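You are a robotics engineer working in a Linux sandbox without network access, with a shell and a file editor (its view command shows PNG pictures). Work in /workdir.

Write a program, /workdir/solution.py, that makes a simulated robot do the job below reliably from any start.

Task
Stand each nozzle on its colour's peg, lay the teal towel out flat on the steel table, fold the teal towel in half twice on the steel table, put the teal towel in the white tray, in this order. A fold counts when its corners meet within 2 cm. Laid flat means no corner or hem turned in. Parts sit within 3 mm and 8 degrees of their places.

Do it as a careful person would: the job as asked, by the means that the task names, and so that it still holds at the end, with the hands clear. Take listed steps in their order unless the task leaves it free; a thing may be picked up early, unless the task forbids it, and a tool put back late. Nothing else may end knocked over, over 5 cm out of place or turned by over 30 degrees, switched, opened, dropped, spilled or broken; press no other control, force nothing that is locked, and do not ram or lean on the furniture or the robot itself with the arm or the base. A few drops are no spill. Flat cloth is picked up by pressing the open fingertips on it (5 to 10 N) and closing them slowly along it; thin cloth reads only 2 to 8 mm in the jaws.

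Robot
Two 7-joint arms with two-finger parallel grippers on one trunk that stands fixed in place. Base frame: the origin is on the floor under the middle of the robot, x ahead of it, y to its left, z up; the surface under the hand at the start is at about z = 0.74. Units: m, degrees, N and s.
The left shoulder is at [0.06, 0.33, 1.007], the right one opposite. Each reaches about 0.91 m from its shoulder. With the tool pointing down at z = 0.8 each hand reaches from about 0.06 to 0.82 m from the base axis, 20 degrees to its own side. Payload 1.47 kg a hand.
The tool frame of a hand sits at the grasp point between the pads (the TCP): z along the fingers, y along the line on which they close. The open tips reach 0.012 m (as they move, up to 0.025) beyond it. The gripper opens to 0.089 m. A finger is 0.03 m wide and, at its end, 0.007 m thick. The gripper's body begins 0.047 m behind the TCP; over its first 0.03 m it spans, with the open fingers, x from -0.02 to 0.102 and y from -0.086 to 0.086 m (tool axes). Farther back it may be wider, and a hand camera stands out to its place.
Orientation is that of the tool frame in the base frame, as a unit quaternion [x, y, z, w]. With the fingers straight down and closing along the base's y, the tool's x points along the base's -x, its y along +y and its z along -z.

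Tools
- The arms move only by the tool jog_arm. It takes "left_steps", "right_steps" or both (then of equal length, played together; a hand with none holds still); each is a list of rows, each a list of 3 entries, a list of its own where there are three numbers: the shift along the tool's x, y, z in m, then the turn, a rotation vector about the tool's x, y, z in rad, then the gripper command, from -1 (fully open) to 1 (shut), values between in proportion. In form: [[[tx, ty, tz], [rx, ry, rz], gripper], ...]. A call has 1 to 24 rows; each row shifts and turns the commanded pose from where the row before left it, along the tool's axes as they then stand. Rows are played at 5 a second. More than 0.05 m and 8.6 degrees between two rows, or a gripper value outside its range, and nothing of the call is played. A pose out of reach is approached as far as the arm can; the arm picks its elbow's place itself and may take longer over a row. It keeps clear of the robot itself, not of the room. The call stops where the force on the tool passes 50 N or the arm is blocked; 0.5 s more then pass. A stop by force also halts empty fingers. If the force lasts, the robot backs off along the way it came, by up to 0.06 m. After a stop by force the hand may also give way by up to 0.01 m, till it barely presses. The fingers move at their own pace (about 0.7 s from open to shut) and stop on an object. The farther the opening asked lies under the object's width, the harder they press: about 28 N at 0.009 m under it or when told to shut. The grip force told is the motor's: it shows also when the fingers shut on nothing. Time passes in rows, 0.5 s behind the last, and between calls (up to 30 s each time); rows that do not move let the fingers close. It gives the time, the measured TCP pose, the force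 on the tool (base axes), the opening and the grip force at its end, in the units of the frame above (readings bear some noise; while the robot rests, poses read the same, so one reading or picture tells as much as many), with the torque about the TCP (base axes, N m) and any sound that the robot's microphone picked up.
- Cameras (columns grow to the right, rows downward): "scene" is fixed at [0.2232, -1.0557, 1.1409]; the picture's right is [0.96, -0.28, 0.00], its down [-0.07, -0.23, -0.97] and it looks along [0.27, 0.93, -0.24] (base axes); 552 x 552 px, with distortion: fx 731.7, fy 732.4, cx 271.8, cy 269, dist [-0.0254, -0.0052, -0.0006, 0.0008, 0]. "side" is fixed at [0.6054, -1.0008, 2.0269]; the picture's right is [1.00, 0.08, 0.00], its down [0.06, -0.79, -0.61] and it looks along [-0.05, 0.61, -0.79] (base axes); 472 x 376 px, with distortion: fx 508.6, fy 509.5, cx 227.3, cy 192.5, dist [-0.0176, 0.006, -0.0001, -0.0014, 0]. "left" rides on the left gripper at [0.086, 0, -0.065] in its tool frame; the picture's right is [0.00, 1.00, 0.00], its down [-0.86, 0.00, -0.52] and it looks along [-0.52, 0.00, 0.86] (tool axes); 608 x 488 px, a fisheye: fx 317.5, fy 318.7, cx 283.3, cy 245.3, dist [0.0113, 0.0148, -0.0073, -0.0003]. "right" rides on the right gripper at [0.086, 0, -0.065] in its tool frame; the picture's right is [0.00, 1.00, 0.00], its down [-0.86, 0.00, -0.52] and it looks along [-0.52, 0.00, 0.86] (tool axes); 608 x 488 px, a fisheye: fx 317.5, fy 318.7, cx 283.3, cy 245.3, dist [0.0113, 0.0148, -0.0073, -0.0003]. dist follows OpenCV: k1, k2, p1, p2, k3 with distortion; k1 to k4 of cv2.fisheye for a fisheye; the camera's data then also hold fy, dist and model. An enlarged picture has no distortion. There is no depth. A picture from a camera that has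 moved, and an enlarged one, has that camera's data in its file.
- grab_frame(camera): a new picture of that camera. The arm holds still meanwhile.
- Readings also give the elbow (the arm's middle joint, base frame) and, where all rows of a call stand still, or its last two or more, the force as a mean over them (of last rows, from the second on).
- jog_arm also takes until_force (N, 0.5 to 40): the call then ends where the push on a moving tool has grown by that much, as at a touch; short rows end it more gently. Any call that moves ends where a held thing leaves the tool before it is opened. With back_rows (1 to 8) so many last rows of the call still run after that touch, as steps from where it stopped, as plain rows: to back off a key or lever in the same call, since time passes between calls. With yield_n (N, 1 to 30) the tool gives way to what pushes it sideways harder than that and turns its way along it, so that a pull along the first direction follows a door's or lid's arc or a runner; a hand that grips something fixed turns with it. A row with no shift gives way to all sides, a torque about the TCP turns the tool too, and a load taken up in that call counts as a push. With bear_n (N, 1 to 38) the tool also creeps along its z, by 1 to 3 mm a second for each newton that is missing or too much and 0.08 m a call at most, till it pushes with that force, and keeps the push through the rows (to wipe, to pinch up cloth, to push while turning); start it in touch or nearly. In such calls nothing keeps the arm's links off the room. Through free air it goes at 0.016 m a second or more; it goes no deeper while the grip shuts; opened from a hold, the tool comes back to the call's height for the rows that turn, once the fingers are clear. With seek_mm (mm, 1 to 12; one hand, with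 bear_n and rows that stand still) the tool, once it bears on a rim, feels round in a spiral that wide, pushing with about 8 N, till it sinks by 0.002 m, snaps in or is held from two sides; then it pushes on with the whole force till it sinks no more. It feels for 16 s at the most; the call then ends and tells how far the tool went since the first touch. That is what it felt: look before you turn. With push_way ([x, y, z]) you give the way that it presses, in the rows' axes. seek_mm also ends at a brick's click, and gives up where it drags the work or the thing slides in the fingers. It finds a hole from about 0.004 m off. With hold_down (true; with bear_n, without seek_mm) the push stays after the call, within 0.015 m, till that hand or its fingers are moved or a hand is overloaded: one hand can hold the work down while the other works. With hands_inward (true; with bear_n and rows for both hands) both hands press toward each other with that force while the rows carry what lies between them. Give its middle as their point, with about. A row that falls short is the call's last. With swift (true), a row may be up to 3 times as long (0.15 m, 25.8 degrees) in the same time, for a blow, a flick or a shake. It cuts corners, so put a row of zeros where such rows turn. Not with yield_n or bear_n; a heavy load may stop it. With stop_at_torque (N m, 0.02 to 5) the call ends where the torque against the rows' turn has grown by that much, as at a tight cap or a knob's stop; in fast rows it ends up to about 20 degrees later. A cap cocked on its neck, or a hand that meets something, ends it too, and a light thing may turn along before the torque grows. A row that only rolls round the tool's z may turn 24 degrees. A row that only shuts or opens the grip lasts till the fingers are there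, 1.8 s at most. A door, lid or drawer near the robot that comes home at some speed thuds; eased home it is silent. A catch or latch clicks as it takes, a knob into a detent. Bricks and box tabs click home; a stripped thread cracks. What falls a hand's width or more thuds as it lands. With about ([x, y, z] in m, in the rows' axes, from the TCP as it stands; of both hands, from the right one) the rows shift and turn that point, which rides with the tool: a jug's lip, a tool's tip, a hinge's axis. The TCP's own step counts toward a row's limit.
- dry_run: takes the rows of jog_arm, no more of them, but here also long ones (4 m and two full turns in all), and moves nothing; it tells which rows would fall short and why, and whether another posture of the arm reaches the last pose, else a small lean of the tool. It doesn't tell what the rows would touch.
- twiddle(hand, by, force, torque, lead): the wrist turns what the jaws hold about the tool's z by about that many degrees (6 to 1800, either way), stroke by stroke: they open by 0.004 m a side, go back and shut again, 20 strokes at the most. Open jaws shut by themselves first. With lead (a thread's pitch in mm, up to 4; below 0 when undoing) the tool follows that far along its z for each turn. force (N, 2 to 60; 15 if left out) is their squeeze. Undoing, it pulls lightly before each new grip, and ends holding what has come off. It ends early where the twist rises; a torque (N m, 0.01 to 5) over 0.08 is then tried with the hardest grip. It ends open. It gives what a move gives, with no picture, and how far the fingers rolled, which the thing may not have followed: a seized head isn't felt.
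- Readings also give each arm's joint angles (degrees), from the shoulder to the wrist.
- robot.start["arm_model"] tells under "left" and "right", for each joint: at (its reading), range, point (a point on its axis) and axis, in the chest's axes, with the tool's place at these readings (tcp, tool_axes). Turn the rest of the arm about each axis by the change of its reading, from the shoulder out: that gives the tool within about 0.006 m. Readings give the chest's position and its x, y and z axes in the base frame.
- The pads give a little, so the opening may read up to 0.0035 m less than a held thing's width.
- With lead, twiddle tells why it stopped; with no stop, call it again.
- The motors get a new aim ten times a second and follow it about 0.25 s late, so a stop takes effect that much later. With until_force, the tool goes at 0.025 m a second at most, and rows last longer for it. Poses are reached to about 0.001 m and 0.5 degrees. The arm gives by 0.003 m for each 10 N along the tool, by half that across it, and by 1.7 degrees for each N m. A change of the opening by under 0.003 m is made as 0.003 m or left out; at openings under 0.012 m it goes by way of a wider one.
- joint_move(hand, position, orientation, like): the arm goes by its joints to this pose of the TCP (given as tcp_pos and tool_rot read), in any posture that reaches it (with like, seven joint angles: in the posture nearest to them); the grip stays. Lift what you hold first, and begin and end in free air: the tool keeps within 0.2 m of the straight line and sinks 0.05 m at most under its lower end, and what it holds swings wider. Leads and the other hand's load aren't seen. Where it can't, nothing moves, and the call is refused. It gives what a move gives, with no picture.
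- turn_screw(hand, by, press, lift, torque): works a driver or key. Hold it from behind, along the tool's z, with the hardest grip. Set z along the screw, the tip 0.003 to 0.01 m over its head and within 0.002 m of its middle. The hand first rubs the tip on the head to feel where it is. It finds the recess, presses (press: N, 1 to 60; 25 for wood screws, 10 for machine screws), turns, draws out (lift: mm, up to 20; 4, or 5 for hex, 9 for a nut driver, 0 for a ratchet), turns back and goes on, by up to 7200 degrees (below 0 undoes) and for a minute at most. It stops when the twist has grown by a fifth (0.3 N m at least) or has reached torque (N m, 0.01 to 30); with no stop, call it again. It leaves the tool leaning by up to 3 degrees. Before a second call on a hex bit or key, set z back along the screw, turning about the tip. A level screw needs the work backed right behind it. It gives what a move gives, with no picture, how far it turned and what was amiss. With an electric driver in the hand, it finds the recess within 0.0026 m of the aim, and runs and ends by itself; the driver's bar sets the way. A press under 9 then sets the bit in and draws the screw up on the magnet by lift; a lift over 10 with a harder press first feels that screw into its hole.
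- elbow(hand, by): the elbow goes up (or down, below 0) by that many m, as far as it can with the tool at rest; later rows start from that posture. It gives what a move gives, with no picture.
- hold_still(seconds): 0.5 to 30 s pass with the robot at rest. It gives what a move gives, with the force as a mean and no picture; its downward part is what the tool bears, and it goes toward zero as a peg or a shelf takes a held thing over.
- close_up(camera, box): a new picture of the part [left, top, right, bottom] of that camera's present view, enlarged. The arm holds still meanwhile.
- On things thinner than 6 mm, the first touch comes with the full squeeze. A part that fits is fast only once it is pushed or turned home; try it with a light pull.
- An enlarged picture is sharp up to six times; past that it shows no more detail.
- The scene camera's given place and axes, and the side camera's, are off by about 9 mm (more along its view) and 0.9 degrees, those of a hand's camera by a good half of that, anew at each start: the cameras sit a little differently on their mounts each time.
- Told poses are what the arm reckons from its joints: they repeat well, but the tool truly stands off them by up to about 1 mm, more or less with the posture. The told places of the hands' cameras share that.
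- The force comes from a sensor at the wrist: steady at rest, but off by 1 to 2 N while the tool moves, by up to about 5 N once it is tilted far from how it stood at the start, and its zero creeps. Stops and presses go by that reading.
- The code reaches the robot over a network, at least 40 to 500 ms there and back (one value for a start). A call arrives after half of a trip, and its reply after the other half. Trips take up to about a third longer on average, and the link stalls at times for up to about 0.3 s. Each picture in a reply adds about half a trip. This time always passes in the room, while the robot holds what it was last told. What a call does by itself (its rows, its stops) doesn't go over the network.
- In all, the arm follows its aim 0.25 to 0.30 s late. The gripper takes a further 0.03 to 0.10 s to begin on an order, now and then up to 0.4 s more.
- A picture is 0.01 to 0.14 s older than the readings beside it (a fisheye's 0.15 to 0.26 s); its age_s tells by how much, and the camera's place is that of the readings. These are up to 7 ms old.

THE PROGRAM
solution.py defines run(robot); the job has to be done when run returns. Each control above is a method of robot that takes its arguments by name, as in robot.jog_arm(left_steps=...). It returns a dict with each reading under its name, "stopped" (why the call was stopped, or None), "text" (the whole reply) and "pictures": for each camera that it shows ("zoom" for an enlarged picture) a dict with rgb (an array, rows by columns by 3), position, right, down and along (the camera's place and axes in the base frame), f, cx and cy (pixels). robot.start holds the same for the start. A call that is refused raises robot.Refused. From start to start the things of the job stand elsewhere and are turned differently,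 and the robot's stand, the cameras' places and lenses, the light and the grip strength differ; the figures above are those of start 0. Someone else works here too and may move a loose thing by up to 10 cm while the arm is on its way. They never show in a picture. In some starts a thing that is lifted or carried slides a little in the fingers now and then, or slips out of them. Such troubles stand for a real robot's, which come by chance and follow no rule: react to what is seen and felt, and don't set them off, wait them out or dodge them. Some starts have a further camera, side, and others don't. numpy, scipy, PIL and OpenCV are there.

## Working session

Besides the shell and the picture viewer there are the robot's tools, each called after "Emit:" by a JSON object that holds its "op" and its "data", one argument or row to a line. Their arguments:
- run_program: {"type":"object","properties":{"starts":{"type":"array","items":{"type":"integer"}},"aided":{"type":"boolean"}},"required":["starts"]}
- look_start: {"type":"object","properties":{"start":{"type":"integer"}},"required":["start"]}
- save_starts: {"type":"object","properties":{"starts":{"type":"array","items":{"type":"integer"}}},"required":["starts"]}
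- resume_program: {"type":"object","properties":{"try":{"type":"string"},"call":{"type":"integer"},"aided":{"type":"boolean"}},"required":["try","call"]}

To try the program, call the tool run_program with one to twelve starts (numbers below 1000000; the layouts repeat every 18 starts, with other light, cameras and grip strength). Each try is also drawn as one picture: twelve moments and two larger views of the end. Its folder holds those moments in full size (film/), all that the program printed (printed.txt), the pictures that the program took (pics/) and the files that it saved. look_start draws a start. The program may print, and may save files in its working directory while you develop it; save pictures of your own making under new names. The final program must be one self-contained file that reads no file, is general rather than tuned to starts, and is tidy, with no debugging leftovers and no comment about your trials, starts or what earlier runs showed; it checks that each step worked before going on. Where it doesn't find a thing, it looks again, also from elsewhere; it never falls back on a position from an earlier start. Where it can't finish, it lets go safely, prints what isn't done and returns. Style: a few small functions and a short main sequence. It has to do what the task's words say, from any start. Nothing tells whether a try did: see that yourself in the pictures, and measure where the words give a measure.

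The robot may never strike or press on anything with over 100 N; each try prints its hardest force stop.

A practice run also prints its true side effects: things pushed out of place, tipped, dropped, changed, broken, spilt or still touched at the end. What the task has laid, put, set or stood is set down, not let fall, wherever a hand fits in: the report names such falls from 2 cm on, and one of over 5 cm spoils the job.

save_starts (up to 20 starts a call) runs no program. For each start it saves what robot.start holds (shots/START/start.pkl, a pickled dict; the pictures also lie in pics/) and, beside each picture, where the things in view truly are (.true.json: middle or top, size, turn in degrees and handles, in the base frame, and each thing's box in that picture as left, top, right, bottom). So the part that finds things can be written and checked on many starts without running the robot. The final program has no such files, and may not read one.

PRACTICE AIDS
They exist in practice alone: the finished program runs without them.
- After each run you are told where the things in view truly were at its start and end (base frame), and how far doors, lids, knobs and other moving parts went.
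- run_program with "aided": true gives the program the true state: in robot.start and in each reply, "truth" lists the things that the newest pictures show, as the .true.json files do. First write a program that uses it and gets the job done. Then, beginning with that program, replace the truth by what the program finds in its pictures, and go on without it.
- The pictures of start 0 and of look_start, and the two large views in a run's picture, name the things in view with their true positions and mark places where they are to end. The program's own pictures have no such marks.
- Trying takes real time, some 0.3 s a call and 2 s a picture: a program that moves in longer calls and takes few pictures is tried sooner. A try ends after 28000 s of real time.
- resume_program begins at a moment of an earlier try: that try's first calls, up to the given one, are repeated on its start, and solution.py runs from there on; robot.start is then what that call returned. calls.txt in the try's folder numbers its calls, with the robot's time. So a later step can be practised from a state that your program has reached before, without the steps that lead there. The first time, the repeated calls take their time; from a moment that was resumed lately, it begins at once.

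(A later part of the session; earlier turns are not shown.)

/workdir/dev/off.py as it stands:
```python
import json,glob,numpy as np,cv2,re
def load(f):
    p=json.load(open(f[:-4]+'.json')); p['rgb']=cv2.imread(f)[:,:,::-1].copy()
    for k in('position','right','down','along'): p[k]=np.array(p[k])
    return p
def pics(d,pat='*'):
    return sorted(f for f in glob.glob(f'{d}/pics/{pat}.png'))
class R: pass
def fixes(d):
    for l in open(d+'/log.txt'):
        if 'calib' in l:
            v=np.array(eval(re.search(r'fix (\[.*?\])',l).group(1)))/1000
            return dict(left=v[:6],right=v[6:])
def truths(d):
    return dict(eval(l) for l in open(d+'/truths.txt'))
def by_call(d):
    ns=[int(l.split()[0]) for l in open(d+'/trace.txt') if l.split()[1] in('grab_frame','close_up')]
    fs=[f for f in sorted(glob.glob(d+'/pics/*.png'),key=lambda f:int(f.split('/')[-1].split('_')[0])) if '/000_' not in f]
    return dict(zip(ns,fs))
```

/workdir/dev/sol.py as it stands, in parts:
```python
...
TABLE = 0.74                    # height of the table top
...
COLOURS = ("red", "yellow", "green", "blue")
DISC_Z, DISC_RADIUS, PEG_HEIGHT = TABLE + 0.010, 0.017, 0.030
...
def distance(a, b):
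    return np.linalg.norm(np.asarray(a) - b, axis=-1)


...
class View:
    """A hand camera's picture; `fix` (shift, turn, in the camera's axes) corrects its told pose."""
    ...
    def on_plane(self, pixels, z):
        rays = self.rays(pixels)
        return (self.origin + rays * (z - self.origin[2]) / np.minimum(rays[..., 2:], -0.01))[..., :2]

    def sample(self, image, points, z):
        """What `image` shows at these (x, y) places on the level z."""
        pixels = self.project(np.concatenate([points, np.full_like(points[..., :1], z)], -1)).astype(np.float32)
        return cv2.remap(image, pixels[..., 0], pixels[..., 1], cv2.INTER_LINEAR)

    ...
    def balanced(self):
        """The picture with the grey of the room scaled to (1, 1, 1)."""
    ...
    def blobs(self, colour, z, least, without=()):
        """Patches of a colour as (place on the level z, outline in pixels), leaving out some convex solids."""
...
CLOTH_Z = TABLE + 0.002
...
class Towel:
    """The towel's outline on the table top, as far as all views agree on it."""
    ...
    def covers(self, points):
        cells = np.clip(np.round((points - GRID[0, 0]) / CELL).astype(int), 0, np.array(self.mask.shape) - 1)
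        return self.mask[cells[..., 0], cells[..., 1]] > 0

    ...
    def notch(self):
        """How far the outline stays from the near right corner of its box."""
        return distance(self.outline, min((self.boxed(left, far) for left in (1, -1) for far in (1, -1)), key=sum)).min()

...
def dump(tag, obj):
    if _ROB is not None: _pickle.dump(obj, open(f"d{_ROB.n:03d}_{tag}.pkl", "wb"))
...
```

View /workdir/pics/v.png

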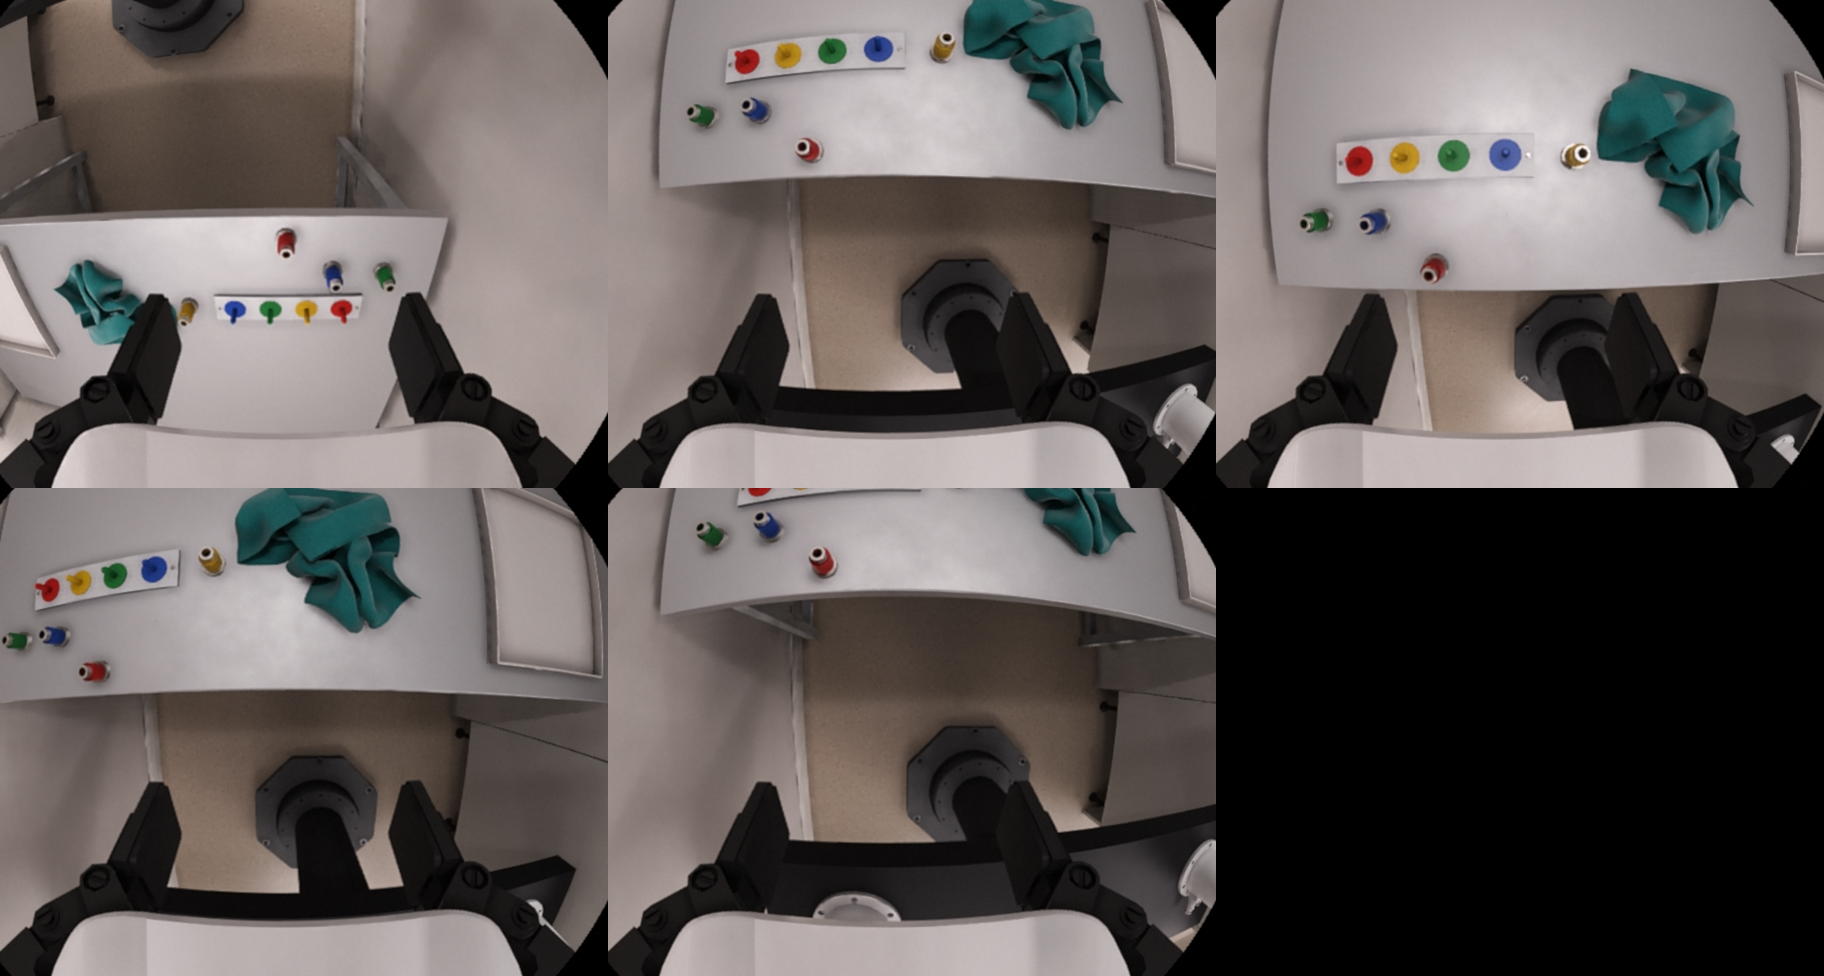

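```bash
cd /workdir/dev && grep -n "DISC_RADIUS" p*.py | cut -c1-170; timeout 200 python - <<'E'
import off, glob, cv2, numpy as np
from sol import *
for d in sorted(glob.glob('/workdir/runs/047_*')+glob.glob('/workdir/runs/045_*')):
    fs=sorted(glob.glob(d+'/pics/*.png'),key=lambda f:int(f.split('/')[-1].split('_')[0]))
    fs=[f for f in fs if 'left' in f or 'right' in f][:7]
    good=[];bad=[]
    for f in fs:
        v=View(off.load(f),np.zeros(6))
        for c in COLOURS:
            for place,outline in v.blobs(c,DISC_Z,5e-4):
                pts=v.on_plane(outline,DISC_Z)
                fit=least_squares(lambda p: distance(pts,p[:2])-p[2],[*pts.mean(0),DISC_RADIUS],loss="cauchy",f_scale=0.0004,x_scale=0.001)
                if np.mean(np.abs(fit.fun)<0.0012)>0.6: good.append(fit.x[2]*1000)
    good=np.sort(good)
    print(d[-12:],len(good),'small',good[good<14].round(1),'rest',good[good>=14][[0,(good>=14).sum()//2,-1]].round(1))
E
```

```text
p0_head.py:27:DISC_Z, DISC_RADIUS, PEG_HEIGHT = TABLE + 0.010, 0.017, 0.030
p3_survey.py:5:    fit = least_squares(lambda p: distance(points, p[:2]) - p[2], [*points.mean(0), DISC_RADIUS],
p3_survey.py:8:    return fit.x[:2] if on_circle > 0.6 and abs(fit.x[2] - DISC_RADIUS) < 0.002 else None
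p4_nozzles.py:37:    without = rod(peg, DISC_RADIUS + 0.003, DISC_Z - 0.003, DISC_Z), rod(peg, 0.007, DISC_Z, DISC_Z + PEG_HEIGHT + 0.002)
045_start120 23 small [] rest [15.7 16.5 17.5]
045_start121 22 small [] rest [15.5 16.3 17.2]
045_start122 23 small [] rest [15.6 16.5 17.5]
045_start123 23 small [] rest [15.5 16.1 17.1]
045_start124 24 small [11.6] rest [15.1 16.3 17.2]
045_start125 22 small [] rest [14.6 16.3 16.9]
045_start126 23 small [] rest [15.5 16.2 16.9]
045_start127 23 small [] rest [15.  16.2 17.5]
045_start128 24 small [] rest [15.  16.4 17. ]
045_start129 24 small [] rest [14.3 16.3 17.5]
045_start130 23 small [] rest [14.6 15.8 16.3]
045_start131 23 small [] rest [14.8 15.8 16.6]
047_start132 23 small [] rest [15.  15.8 16.5]
047_start133 24 small [] rest [15.3 16.1 17.2]
047_start134 23 small [] rest [15.5 16.1 16.8]
047_start135 23 small [] rest [15.1 16.  16.3]
047_start136 24 small [] rest [15.3 16.5 17.7]
047_start137 22 small [] rest [14.8 16.4 17.3]
047_start138 24 small [] rest [15.  15.9 17.6]
047_start139 27 small [11.] rest [14.7 15.7 16.5]
047_start140 23 small [] rest [15.1 16.5 17.6]
047_start141 23 small [] rest [14.8 16.3 16.9]
047_start142 22 small [] rest [14.8 15.9 16.3]
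047_start143 17 small [] rest [14.8 15.2 15.8]
```

```bash
cd /workdir/dev && python - <<'E'
import off, glob, cv2, numpy as np
from sol import *
tiles=[]
for s in (134,136,132,133,135,137,138,140,141,142):
    d=f'/workdir/runs/047_start{s}'
    fs=sorted(glob.glob(d+'/pics/*_right.png'),key=lambda f:int(f.split('/')[-1].split('_')[0]))
    v=View(off.load(fs[-2]),np.zeros(6))
    t=Towel([v]); c=t.centre
    g=c+np.stack(np.meshgrid(np.arange(0.125,-0.125,-0.0005),np.arange(0.095,-0.095,-0.0005),indexing='ij'),-1)
    im=v.sample(v.picture['rgb'],g,TABLE+0.01)
    im=np.clip(im*1.7,0,255).astype(np.uint8)
    cv2.putText(im,f'{s} {t.size.round(3)} {t.area/t.size.prod():.3f} {t.notch()*1000:.0f}',(3,18),0,0.55,(255,0,0),2)
    tiles.append(im)
cv2.imwrite('/workdir/pics/v.png',np.vstack([np.hstack(tiles[:5]),np.hstack(tiles[5:])])[...,::-1])
E
```

```text
(no output)
```

View /workdir/pics/v.png

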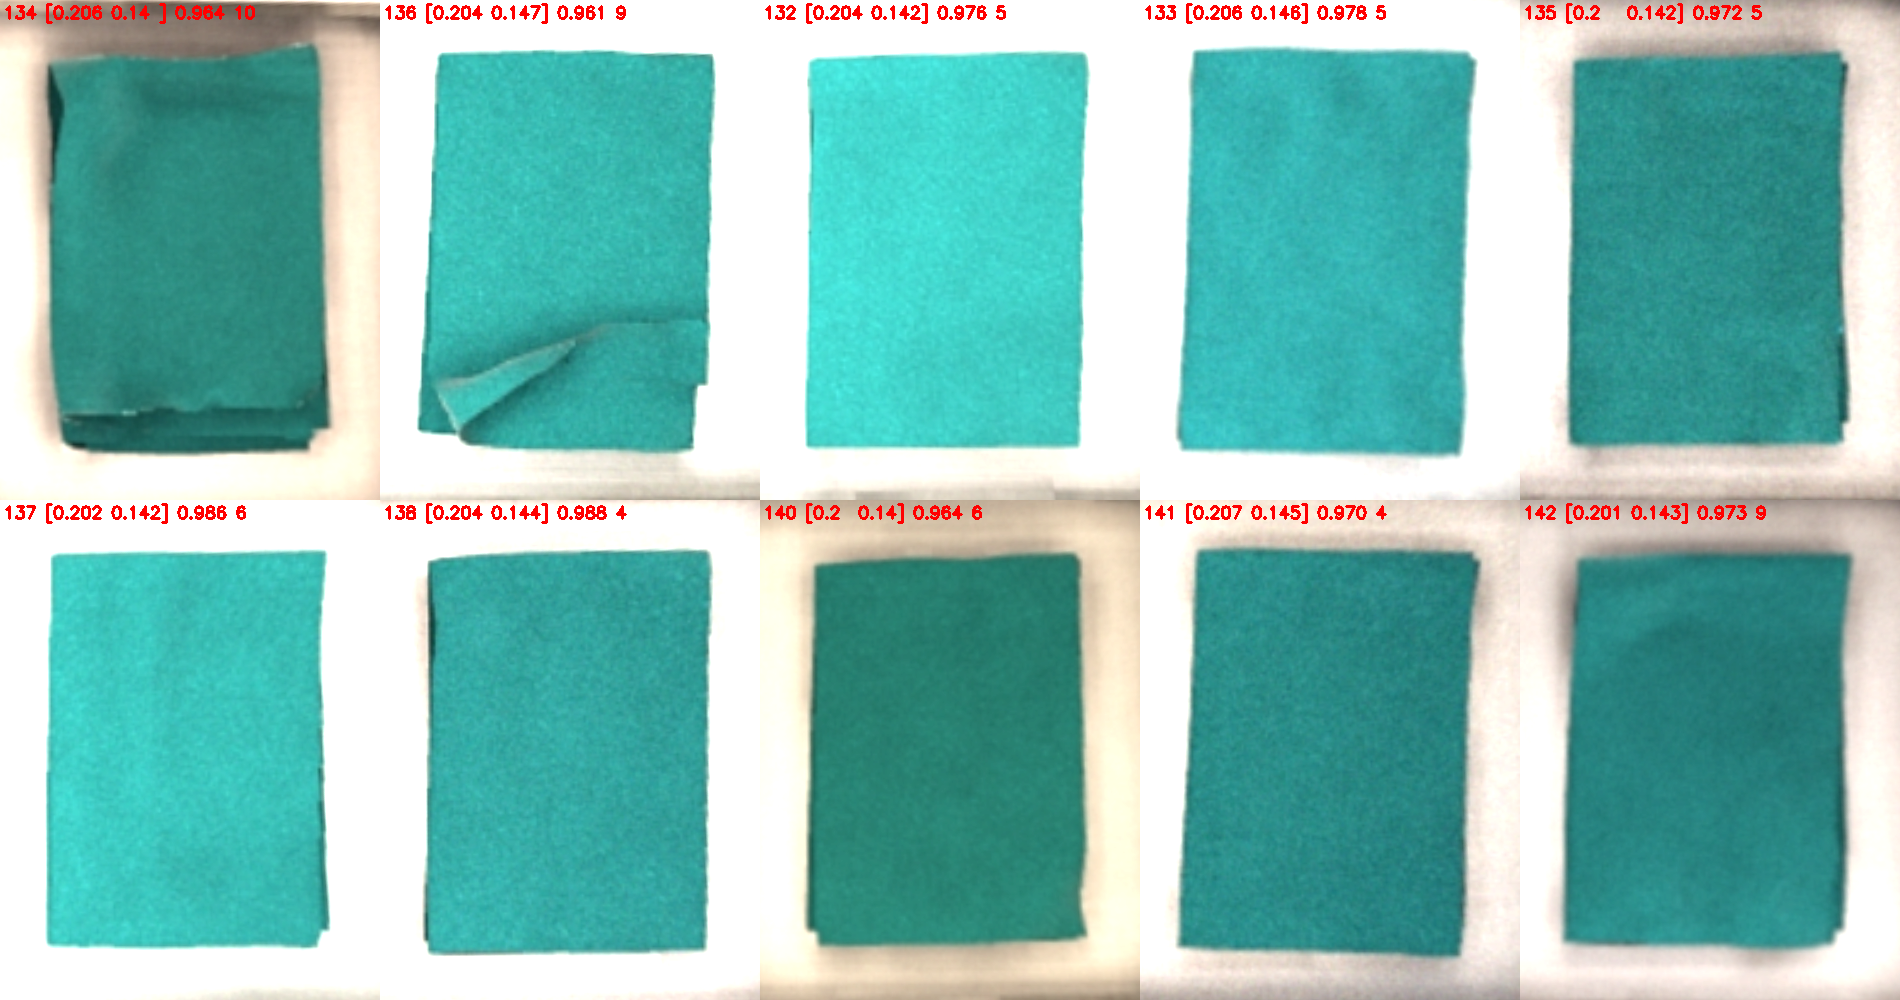

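```bash
cd /workdir/dev && nproc && cat t32.py | head -30; cat > t36.py <<'E'
import off, glob, cv2, numpy as np, re, pickle, sys
from sol import *
from multiprocessing import Pool
cv2.setNumThreads(1)
def seam(t,inset=0.011,upto=0.01):
    v=t.views[-1]
    toward=-t.along*np.sign(t.along[0]); side=np.array([toward[1],-toward[0]])
    a=np.arange(-upto,t.size[0]/2,0.001); b=np.arange(-t.size[1]/2,t.size[1]/2,0.001)
    pts=t.centre+a[:,None,None]*toward+b[:,None]*side
    inner=ndimage.distance_transform_edt(np.pad(t.covers(pts),((0,1),(1,1))))[:-1,1:-1]>inset*1000
    level=np.log(v.sample(v.balanced[...,1:].mean(-1),pts,CLOTH_Z)+0.01)
    g=ndimage.gaussian_gradient_magnitude(level,2.0)
    return np.percentile(g[inner],97) if inner.any() else 9, np.median(g[inner]) if inner.any() else 9
def one(s):
    d=f'/workdir/runs/047_start{s}'
    calls=[(int(l.split()[0]),float(l.split()[1]),l.split()[3]) for l in open(d+'/calls.txt')]
    fs=[f for f in sorted(glob.glob(d+'/pics/*.png'),key=lambda f:int(f.split('/')[-1].split('_')[0])) if '/000_' not in f]
    ts=[t for n,t,k in calls if k=='grab_frame']
    ev=[(float(l.split()[0]),l.split(': ')[1].strip()) for l in open(d+'/printed.txt') if ' s: ' in l]
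    out=[f'== {s} {len(fs)} {len(ts)}']; keep=[]
    for (t0,a),(t1,b) in zip(ev,ev[1:]):
        if 'flat' not in a and 'twice' not in a: continue
        if 'flat' in a and 'twice' in b: continue
        out.append(f'  [{t0:.0f}-{t1:.0f}] {a} -> {b}')
        last=None
        for f,t in zip(fs,ts):
            if not t0-1<=t<=t1+0.6 or 'right' not in f: continue
            p=off.load(f)
            if p['position'][2]<1.02: continue
            v=View(p,np.zeros(6)); tw=Towel([v])
            if tw.area<0.005: continue
            intray=tw.centre[1]<-0.3
            if p['position'][1]<-0.3 and not intray and last is not None: continue
            last=t
            sm=seam(tw) if tw.size[0]<0.25 else (0,0)
            out.append(f'     {t:5.0f} {f.split("/")[-1][:-10]} {"T" if intray else " "} {(tw.size*1000).round().astype(int)} {tw.area/tw.size.prod():.3f} n{tw.notch()*1000:.0f} s{sm[0]*1000:.0f}/{sm[1]*1000:.0f}')
            c=tw.centre; h=0.125 if tw.size[0]<0.25 else 0.22
            g=c+np.stack(np.meshgrid(np.linspace(h,-h,200),np.linspace(h,-h,200),indexing='ij'),-1)
            keep.append((s,t,b,np.clip(v.sample(v.balanced,g,CLOTH_Z)*330,0,255).astype(np.uint8),sm[0],tw.size,t1))
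    return out,keep
if __name__=='__main__':
    res=Pool(4).map(one,range(132,143),1)
    for o,k in res: print('\n'.join(o))
    pickle.dump([x for o,k in res for x in k],open('k47.pkl','wb'))
E
timeout 280 python t36.py
```

```text
2
"""collect packet outlines with true corners"""
from sol import *
import off,re,glob,sys,pickle,os
rows=[]
for d in sorted(glob.glob('/workdir/runs/*')):
    r=int(d.split('/')[-1][:3])
    if r<38 or not os.path.exists(d+'/log.txt'): continue
    L=open(d+'/log.txt').read().replace(', ',',').split('\n')
    job=[l for l in L[:2] if 'JOB' in l]
    if job:
        m=re.search(r'run:(\S+?)[ }]',job[0]); fx=off.fixes('/workdir/runs/'+m.group(1))
        ns=[int(l.split()[0]) for l in open(d+'/trace.txt') if l.split()[1] in('grab_frame','close_up')]
        fs=sorted(glob.glob(d+'/pics/*.png'),key=lambda f:int(f.split('/')[-1].split('_')[0]))[-len(ns):]; bc=dict(zip(ns,fs))
    else: bc=off.by_call(d); fx=off.fixes(d)
    for i,l in enumerate(L):
        m=re.match(r'\[(\d+) \d+s\] (FOLD2|END)',l)
        if not m or 'corners' not in L[i+1]: continue
        n=int(m.group(1)); c=np.array(eval(L[i+1].split('corners')[1])); e=np.linalg.norm(c[:,None]-c[None],axis=-1).max()
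        if e>.06: continue
        try: views=[View(off.load(bc[k]),fx[h]) for k,h in (zip((n-1,n),HANDS) if m.group(2)=='FOLD2' else [(n,'right')])]
        except Exception as x: print(d,n,x); continue
        rows.append((m.group(2),d.split('/')[-1],n,c,[(v.picture,fx[h]) for v,h in zip(views,HANDS[-len(views):])]))
pickle.dump(rows,open('packets.pkl','wb')); print(len(rows))
== 132 54 54
  [372-441] the towel is folded twice -> the towel lies square in the tray
       373 253   [201 146] 0.947 n6 s6/3
       380 259   [202 144] 0.957 n7 s6/3
       412 278   [201 141] 0.966 n4 s6/3
== 133 273 273
  [722-913] the towel is folded twice -> the layers lie askew, starting over
       724 405   [202 148] 0.938 n12 s8/4
       727 407   [200 156] 0.913 n12 s8/3
       731 410   [202 148] 0.937 n11 s9/4
       762 426   [202 146] 0.938 n7 s8/3
       766 429   [201 142] 0.968 n7 s9/4
       796 444   [202 160] 0.905 n13 s39/6
       800 448   [204 154] 0.913 n13 s36/6
       823 460   [201 150] 0.931 n11 s59/5
       827 463   [204 144] 0.933 n10 s60/5
       852 476   [204 147] 0.929 n12 s62/6
       857 479   [205 144] 0.929 n10 s55/6
       880 491   [203 146] 0.936 n12 s60/6
       886 494   [202 142] 0.953 n10 s58/6
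       910 508   [204 148] 0.926 n8 s57/6
  [1296-1501] the towel lies flat -> the layers lie askew, starting over
      1298 691   [398 280] 0.964 n8 s0/0
      1335 707   [405 144] 0.939 n10 s0/0
      1360 720   [399 144] 0.935 n11 s0/0
      1385 732   [396 143] 0.937 n9 s0/0
      1418 745   [398 144] 0.931 n11 s0/0
      1446 759   [398 143] 0.940 n9 s0/0
      1473 772   [398 142] 0.946 n7 s0/0
  [2013-2125] the towel is folded twice -> the layers lie askew, starting over
      2015 1027   [202 148] 0.959 n6 s9/4
      2022 1032   [204 148] 0.948 n7 s9/4
      2045 1044   [208 148] 0.931 n12 s8/4
      2049 1047   [208 146] 0.952 n9 s9/4
      2071 1060   [216 175] 0.821 n36 s28/4
      2076 1063   [214 174] 0.832 n36 s46/5
      2102 1078   [217 176] 0.835 n39 s49/5
  [2613-2683] the towel is folded twice -> the towel lies square in the tray
      2614 1332   [204 143] 0.965 n5 s9/4
      2617 1334   [204 144] 0.950 n6 s8/3
      2621 1337   [203 144] 0.966 n4 s9/4
      2650 1352   [204 142] 0.966 n5 s8/3
      2654 1355   [204 143] 0.973 n4 s9/4
== 134 145 145
  [1237-1370] the towel is folded twice -> the towel lies square in the tray
      1238 726   [200 142] 0.966 n7 s9/3
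      1243 731   [199 142] 0.971 n6 s8/3
      1266 747   [198 140] 0.985 n6 s9/3
      1286 759   [202 149] 0.914 n9 s12/4
      1290 762   [202 141] 0.946 n8 s12/4
      1315 777   [198 144] 0.954 n4 s31/4
      1319 780   [198 140] 0.972 n5 s35/4
      1338 793   [196 144] 0.952 n3 s24/4
      1341 796   [196 140] 0.967 n5 s29/4
      1370 811 T [206 140] 0.964 n10 s47/4
== 135 517 517
  [558-651] the towel lies flat -> the layers lie askew, starting over
       559 343   [386 271] 0.965 n11 s0/0
       598 361   [392 138] 0.960 n9 s0/0
       624 375   [389 141] 0.944 n11 s0/0
  [1003-1111] the towel is folded twice -> the layers lie askew, starting over
      1005 573   [198 154] 0.921 n6 s31/6
      1012 578   [198 154] 0.918 n6 s30/5
      1034 592   [204 154] 0.913 n12 s33/5
      1058 607   [206 159] 0.889 n15 s30/4
      1081 622   [206 161] 0.883 n18 s27/5
  [1363-1749] the towel is folded twice -> the layers lie askew, starting over
      1364 775   [213 139] 0.977 n6 s9/4
      1372 780   [214 138] 0.972 n7 s9/4
      1404 798   [213 137] 0.980 n6 s9/4
      1436 817   [212 138] 0.981 n6 s8/4
      1469 835   [214 138] 0.977 n7 s9/4
      1500 853   [214 138] 0.975 n7 s10/4
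      1531 872   [217 139] 0.961 n10 s10/4
      1562 890   [216 139] 0.970 n9 s8/4
      1592 909   [214 137] 0.982 n8 s8/4
      1622 927   [217 140] 0.957 n10 s8/3
      1654 945   [215 139] 0.974 n10 s9/4
      1688 965   [213 139] 0.974 n7 s9/4
      1718 983   [214 139] 0.975 n10 s9/4
  [2155-2573] the towel is folded twice -> the layers lie askew, starting over
      2156 1201   [220 158] 0.864 n25 s25/4
      2163 1207   [220 160] 0.856 n26 s28/5
      2194 1225   [211 145] 0.911 n17 s12/4
      2224 1243   [206 142] 0.948 n16 s11/4
      2258 1261   [204 146] 0.939 n16 s10/4
      2290 1281   [207 147] 0.916 n17 s11/4
      2321 1299   [209 140] 0.911 n24 s70/7
      2356 1318   [208 154] 0.858 n30 s66/7
      2389 1336   [203 151] 0.894 n23 s62/7
      2423 1356   [210 160] 0.829 n32 s71/7
      2446 1371   [206 162] 0.821 n34 s68/8
      2480 1389   [204 134] 0.913 n11 s77/8
      2503 1404   [205 132] 0.917 n11 s75/8
      2529 1421   [212 134] 0.874 n20 s66/9
      2550 1435   [209 133] 0.884 n21 s62/9
  [3202-3309] the towel is folded twice -> the layers lie askew, starting over
      3204 1749   [205 154] 0.912 n25 s33/5
      3210 1754   [205 153] 0.916 n22 s29/5
      3234 1769   [207 151] 0.920 n24 s35/5
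      3261 1784   [208 149] 0.899 n24 s42/7
      3285 1800   [210 146] 0.908 n27 s37/7
  [3558-3620] the towel lies flat -> the layers lie askew, starting over
      3559 1940   [390 269] 0.968 n2 s0/0
      3596 1956   [395 136] 0.973 n2 s0/0
  [3880-3978] the towel is folded twice -> the layers lie askew, starting over
      3881 2099   [210 158] 0.884 n20 s15/4
      3887 2104   [210 159] 0.877 n22 s14/4
      3908 2118   [208 158] 0.894 n20 s15/4
      3931 2132   [204 152] 0.911 n24 s22/4
      3956 2147   [207 149] 0.923 n24 s27/5
  [4250-4354] the towel lies flat -> the layers lie askew, starting over
      4252 2297   [388 272] 0.980 n3 s0/0
      4287 2314   [392 136] 0.970 n6 s0/0
      4320 2328   [386 137] 0.962 n4 s0/0
  [4607-4675] the towel is folded twice -> the towel lies square in the tray
      4608 2466   [196 150] 0.933 n10 s10/4
      4616 2471   [196 150] 0.932 n11 s10/4
      4647 2489   [196 138] 0.976 n5 s9/4
      4675 2504 T [200 142] 0.972 n5 s11/4
== 136 135 135
  [399-549] the towel is folded twice -> the layers lie askew, starting over
       400 285   [207 172] 0.850 n17 s22/4
       407 290   [207 170] 0.855 n15 s24/4
       431 306   [212 171] 0.853 n20 s23/4
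       454 322   [213 170] 0.855 n25 s22/5
       475 337   [213 172] 0.842 n26 s24/5
       505 356   [212 170] 0.846 n40 s12/4
       528 372   [212 173] 0.832 n42 s15/4
  [1021-1115] the towel is folded twice -> the towel lies square in the tray
      1023 641   [202 143] 0.969 n4 s8/3
      1029 646   [203 143] 0.960 n5 s8/3
      1058 665   [200 145] 0.962 n2 s7/3
      1088 684   [199 145] 0.963 n3 s8/3
      1116 700 T [204 147] 0.961 n9 s43/6
== 137 109 109
  [397-571] the towel is folded twice -> the layers lie askew, starting over
       398 243   [200 138] 0.976 n4 s6/3
       401 245   [200 140] 0.964 n4 s6/3
       406 248   [202 139] 0.965 n4 s6/3
       425 260   [202 144] 0.925 n4 s6/3
       430 263   [202 140] 0.940 n4 s7/3
       454 276   [204 143] 0.915 n4 s6/2
       458 279   [204 138] 0.946 n4 s7/3
       477 291   [204 144] 0.894 n6 s7/3
       482 294   [205 141] 0.889 n6 s8/3
       512 310   [214 174] 0.799 n32 s19/4
       516 313   [216 172] 0.797 n34 s20/4
       539 326   [210 176] 0.804 n33 s20/4
       543 329   [215 174] 0.792 n34 s24/4
       567 342   [214 180] 0.799 n40 s32/4
  [826-934] the towel is folded twice -> the towel lies square in the tray
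       828 476   [205 167] 0.867 n28 s20/3
       831 478   [204 171] 0.865 n30 s34/3
       835 481   [203 168] 0.869 n29 s20/3
       865 497   [198 150] 0.934 n10 s8/3
       870 500   [198 148] 0.937 n12 s7/3
       900 516   [198 141] 0.968 n5 s6/3
       906 519   [198 138] 0.983 n4 s6/3
== 138 63 63
  [451-515] the towel is folded twice -> the towel lies square in the tray
       452 313   [204 146] 0.966 n6 s8/4
       458 318   [204 146] 0.969 n6 s8/3
       488 337   [203 145] 0.972 n4 s8/4
       515 353 T [204 144] 0.988 n4 s8/4
== 139 513 513
  [414-545] the towel lies flat -> the layers lie askew, starting over
       414 281   [388 274] 0.955 n5 s0/0
       446 299   [395 135] 0.950 n9 s0/0
       475 313   [387 137] 0.948 n6 s0/0
       496 326   [380 138] 0.940 n7 s0/0
       518 339   [391 137] 0.938 n7 s0/0
  [1280-1452] the towel lies flat -> the layers lie askew, starting over
      1281 746   [388 270] 0.972 n4 s0/0
      1312 762   [394 138] 0.960 n7 s0/0
      1342 776   [385 139] 0.942 n9 s0/0
      1364 788   [383 139] 0.944 n7 s0/0
      1389 802   [383 137] 0.954 n7 s0/0
      1410 815   [385 138] 0.949 n7 s0/0
      1433 828   [392 137] 0.948 n7 s0/0
      1452 840   [379 140] 0.938 n8 s0/0
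  [1633-1670] the towel lies flat -> the layers lie askew, starting over
      1634 946   [386 274] 0.958 n9 s0/0
  [2033-2096] the towel lies flat -> the layers lie askew, starting over
      2034 1168   [388 273] 0.973 n7 s0/0
      2066 1184   [393 138] 0.967 n9 s0/0
  [4139-4295] the towel is folded twice -> the layers lie askew, starting over
      4140 2235   [208 152] 0.918 n14 s11/4
      4145 2240   [208 152] 0.924 n13 s11/4
      4171 2255   [208 145] 0.935 n17 s9/4
      4194 2270   [215 160] 0.830 n40 s22/5
      4218 2285   [215 160] 0.834 n41 s24/4
      4249 2303   [210 158] 0.860 n33 s17/5
      4273 2318   [209 164] 0.843 n38 s20/5
== 140 529 529
  [1003-1099] the towel is folded twice -> the layers lie askew, starting over
      1004 612   [200 140] 0.958 n7 s7/3
      1010 617   [198 140] 0.969 n4 s7/3
      1030 631   [200 139] 0.951 n8 s8/3
      1054 647   [206 139] 0.941 n11 s9/3
      1077 662   [204 142] 0.947 n13 s9/3
  [1976-2282] the towel is folded twice -> the layers lie askew, starting over
      1977 1146   [204 146] 0.928 n15 s13/4
      1983 1151   [204 148] 0.915 n15 s12/4
      2002 1165   [204 146] 0.924 n14 s14/4
      2024 1180   [199 148] 0.913 n15 s26/5
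      2044 1195   [198 146] 0.930 n12 s20/5
      2075 1213   [205 141] 0.945 n12 s29/5
      2096 1228   [204 137] 0.950 n9 s28/5
      2120 1244   [205 138] 0.942 n10 s30/6
      2149 1263   [217 148] 0.863 n17 s33/7
      2171 1279   [217 148] 0.881 n16 s36/8
      2200 1297   [225 151] 0.830 n28 s38/7
      2222 1312   [233 155] 0.796 n24 s31/7
      2252 1331   [235 139] 0.850 n23 s50/7
      2283 1352   [245 137] 0.880 n16 s52/7
  [2969-2995] the towel lies flat -> the layers lie askew, starting over
      2970 1717   [395 271] 0.947 n13 s0/0
      2996 1734   [396 136] 0.889 n21 s0/0
  [4771-4833] the towel is folded twice -> the towel lies square in the tray
      4772 2728   [199 137] 0.978 n7 s8/3
      4778 2733   [199 137] 0.975 n7 s8/3
      4807 2751   [196 138] 0.980 n4 s7/3
      4833 2766 T [200 140] 0.964 n6 s7/3
== 141 53 53
  [369-439] the towel is folded twice -> the towel lies square in the tray
       370 243   [204 145] 0.960 n4 s8/4
       373 246   [205 146] 0.946 n4 s8/4
       377 249   [202 146] 0.959 n4 s9/4
       404 265   [204 143] 0.961 n4 s8/4
       409 268   [203 143] 0.970 n3 s9/4
       440 285 T [207 145] 0.970 n4 s9/4
== 142 147 147
  [623-779] the towel is folded twice -> the layers lie askew, starting over
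       624 408   [198 138] 0.976 n7 s7/3
       630 413   [198 138] 0.976 n7 s7/3
       655 429   [200 138] 0.969 n10 s7/3
       680 444   [195 137] 0.951 n5 s10/3
       710 463   [198 150] 0.925 n4 s22/3
       739 479 T [205 165] 0.859 n5 s27/4
       757 490 T [210 163] 0.868 n5 s26/5
       760 493 T [210 163] 0.869 n5 s27/5
       776 505 T [209 162] 0.884 n4 s27/4
       779 508 T [209 162] 0.882 n4 s28/4
  [1259-1325] the towel is folded twice -> the towel lies square in the tray
      1260 743   [196 143] 0.946 n8 s9/3
      1265 748   [196 141] 0.958 n7 s8/3
      1297 767   [196 138] 0.983 n7 s7/3
      1325 782 T [201 143] 0.973 n9 s8/4
```

```bash
cd /workdir/runs && grep -n "TWO_LAYERS\|^SCOOPS\|^MIDDLE_P" 045_start120/solution.py | cut -c1-200; grep -n -A22 "^def put_in_tray" 045_start120/solution.py | cut -c1-150; ls 047_start136/film | head -5; head -c 400 047_start136/pics/290_right.json; echo; awk '$2>=399 && $2<=480' 047_start136/calls.txt | awk '{printf "%s:%s:%s ",$1,$2,substr($4,1,3)}'; echo; for d in 045_start*; do echo "== $d"; python - $d <<'E'
import sys,re,numpy as np
L=open(sys.argv[1]+'/log.txt').read().replace(', ',',').split('\n')
on=False; s=''
for l in L:
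    if 'FOLD1' in l: on=True; s+='\n   F1'
    elif re.search(r'\] (FLAT|SEE|see|move|look)',l): on=False
    if not on: continue
    if 'scoop' in l: s+=' | sc'+l.split('scoop')[1].split()[0]
    m=re.search(r'closed \[\[([\d.]+)',l)
    if m and l.count('[[')==1 and '],[0.0' not in l[m.end()+3:]: s+=' c%.2f'%(1000*float(m.group(1)))
    m=re.search(r'lifted \[([\d.]+)\]',l)
    if m: s+=' l%.2f'%(1000*float(m.group(1)))
    if 'drawn' in l: s+=' D'
    if 'corners' in l:
        c=np.array(eval(l.split('corners')[1])); e=np.linalg.norm(c[:,None]-c[None],axis=-1).max()
        if e<0.15: s+=' e%d'%(1000*e)
        elif e>0.42: on=False
print(s[:1500])
E
done
```

```text
853:ANY_PLEAT, ONE_LAYER, TWO_LAYERS = (0.0007, OPEN), (0.0015, 0.0038), (0.003, 0.0095)     # what the shut jaws read
1260:SCOOPS = ((0.02, 0.03, 0.015, 9), (0.036, 0.05, 0.0125, 4))         # how much of the fold is taken, gap, drift, press
1309:    if pinch(rig, towel, {"right": grip}, 8.5, TWO_LAYERS):
1345:    return can_pinch(bench, tray, "right", grip) and pinch(rig, packet, {"right": grip}, press, TWO_LAYERS)
1348:def put_in_tray(rig, bench):
1349-    """Draw the packet over the edge till its layers lie square, then into the tray; tells whether it lies square there."""
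1350-    draws = misses = 0
1351-    while True:
1352-        packet, tray, inside = find_packet(rig, bench)
1353-        if not inside and draws + misses: report("fold2", packet, bench)  #D
1354-        neat = draws > 0 and packet.measures(NEAT_IN_TRAY if inside else NEAT_PACKET)
1355-        if neat and inside:
1356-            return True
1357-        if _ROB.last["clock"] > VARIANT["limit"]: raise Unfinished("time")  #D
1358-        if draws >= 12 + neat or misses >= 6 or not packet.measures(PACKET):
1359-            return False
1360-        if scoop(rig, bench, tray, packet, misses):
1361-            draw_packet(rig, bench, tray if neat else None)
1362-            draws, misses = draws + 1, 0
1363-        else:
1364-            misses += 1
1365-
1366-
1367-# ---------------------------------------------------------------- the job
1368-
1369-PATIENCE = 2700                 # s on the robot's clock, after which the towel is not begun anew
1370-
00_0s.png
01_34s.png
02_83s.png
03_120s.png
04_171s.png
{"position": [0.4489, -0.2402, 1.1404], "right": [0.0264, -0.9911, -0.1303], "down": [-0.981, -0.0508, 0.1876], "along": [-0.1925, 0.1227, -0.9736], "f": 317.5, "cx": 283.3, "cy": 245.3, "fy": 318.7, "dist": [0.0113, 0.0148, -0.0073, -0.0003], "model": "fisheye", "age_s": 0.22}
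242:399.3:jog 243:399.8:gra 244:400.4:gra 245:402.6:jog 246:403.1:gra 247:405.8:jog 248:406.3:gra 249:406.9:gra 250:409.4:jog 251:412.1:jog 252:412.6:gra 253:413.8:jog 254:415.4:jog 255:417.4:jog 256:419.8:jog 257:422.3:jog 258:423.2:jog 259:424.5:jog 260:426.6:jog 261:427.1:gra 262:429.6:jog 263:430.1:gra 264:430.8:gra 265:433.2:jog 266:435.0:jog 267:435.6:gra 268:436.8:jog 269:438.4:jog 270:441.1:jog 271:442.7:jog 272:445.8:jog 273:446.7:jog 274:448.0:jog 275:450.3:jog 276:450.8:gra 277:453.3:jog 278:453.9:gra 279:454.5:gra 280:457.0:jog 281:459.1:jog 282:459.7:gra 283:460.9:jog 284:462.4:jog 285:464.5:jog 286:466.4:jog 287:467.3:jog 288:468.6:jog 289:470.5:jog 290:471.0:gra 291:473.4:jog 292:473.9:gra 293:474.6:gra 294:477.1:jog 295:478.9:jog 296:479.5:gra 
== 045_start120

   F1 c12.00 l12.00 c12.00 l11.50 c12.00 l11.50 c12.00 l12.00 c11.50 l11.50 c7.60 l7.10 c6.90 l3.70 c6.00 l2.10 c2.10 l2.10 c2.30 l2.30 c1.60 l1.60 D
   F1 c8.00 l5.30 D e9 | sc0.02 c6.00 l4.80 D e5 | sc0.02 c4.80 l4.40 D e5
== 045_start121

== 045_start122

   F1 c7.00 l3.80 D e17 | sc0.02 c6.40 l6.40 D e9 | sc0.02 c6.40 l6.10 D e6
== 045_start123

   F1 c4.40 l4.40 D e14 | sc0.02 c4.80 l4.80 D e10 | sc0.02 c4.40 l4.40 D e9
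== 045_start124

   F1 c7.40 l3.50 D e30 | sc0.02 c6.20 l0.00 e30 | sc0.036 c7.40 l2.00 e30 | sc0.02 c8.20 l2.00 e32 | sc0.036 c2.70 e66 c8.20 l3.50 c8.20 l2.30 c8.20 l0.00 c8.60 l2.00 D
   F1 c8.20 l7.40 D e17 | sc0.02 c7.00 l4.30 D e9 | sc0.02 c4.70 l4.70 D e12
== 045_start125

   F1 c6.00 l4.00 D e52 | sc0.02 c8.40 l6.00 D e21 | sc0.02 c6.80 l5.60 D e15 | sc0.02 c7.60 l4.00 D e8 | sc0.02 c4.80 l4.40 D e7
== 045_start126

   F1 c2.50 l2.50 c2.20 l2.20 D
   F1 c7.90 l4.30 D e14 | sc0.02 c7.20 l7.20 D e7 | sc0.02 c7.60 l4.30 D e5
== 045_start127

   F1 c8.60 l4.30 D e31 | sc0.02 c7.90 l7.60 D e18 | sc0.02 c6.10 l4.70 D e16 | sc0.02 c4.30 l4.30 D e17
== 045_start128

   F1 c7.50 l4.40 D e18 | sc0.02 c6.80 l6.50 D e9 | sc0.02 c6.50 l6.10 D e6
== 045_start129

   F1 c6.80 l4.40 D e19 | sc0.02 c8.10 l4.80 D e16 | sc0.02 c7.50 l4.80 D e18
== 045_start130

   F1 c3.20 l3.20 D e33 | sc0.02 c0.00 e32 | sc0.036 c2.00 e32 | sc0.02 c4.80 l2.00 e35 | sc0.036 c2.00 e44 | sc0.02 c2.00 e43 | sc0.036 c7.60 l2.00 e46 c4.80 l2.40 c7.60 l2.00 c5.60 l4.80
== 045_start131

   F1 c4.50 l4.00 D e43 | sc0.02 c10.40 l2.90 e41 | sc0.036 c7.70 l3.20 D e59 | sc0.02 c6.70 l1.90 e63 | sc0.036 c2.90 e98 c2.40 l2.40 c2.90 l2.40 c2.40 l2.40 c2.40 l2.40 c2.40 l2.40 c7.70 l1.90 c7.70 l2.40 c2.40 l2.40 c2.40 l2.40 c7.70 l2.40
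```

```bash
cd /workdir/dev && python - <<'E'
import pickle,cv2,numpy as np
K=pickle.load(open('k47.pkl','rb'))
groups={}
for s,t,b,im,sm,size,t1 in K:
    if 'askew' not in b: continue
    g=groups.setdefault((s,t1),[])
    if g and t-g[-1][0]<10: continue
    im=cv2.resize(im,(140,140),interpolation=cv2.INTER_AREA); cv2.putText(im,f'{s} {t:.0f}',(2,11),0,0.4,(255,0,0),1); g.append((t,im))
rows=[]
for k,g in groups.items():
    ims=[im for t,im in g][:7]
    if len(ims)<3: continue
    rows.append(np.hstack(ims+[np.zeros((140,140,3),np.uint8)]*(7-len(ims))))
if len(rows)%2: rows.append(rows[0]*0)
h=len(rows)//2
cv2.imwrite('/workdir/pics/v.png',np.hstack([np.vstack(rows[:h]),np.vstack(rows[h:])])[...,::-1])
E
```

```text
(no output)
```

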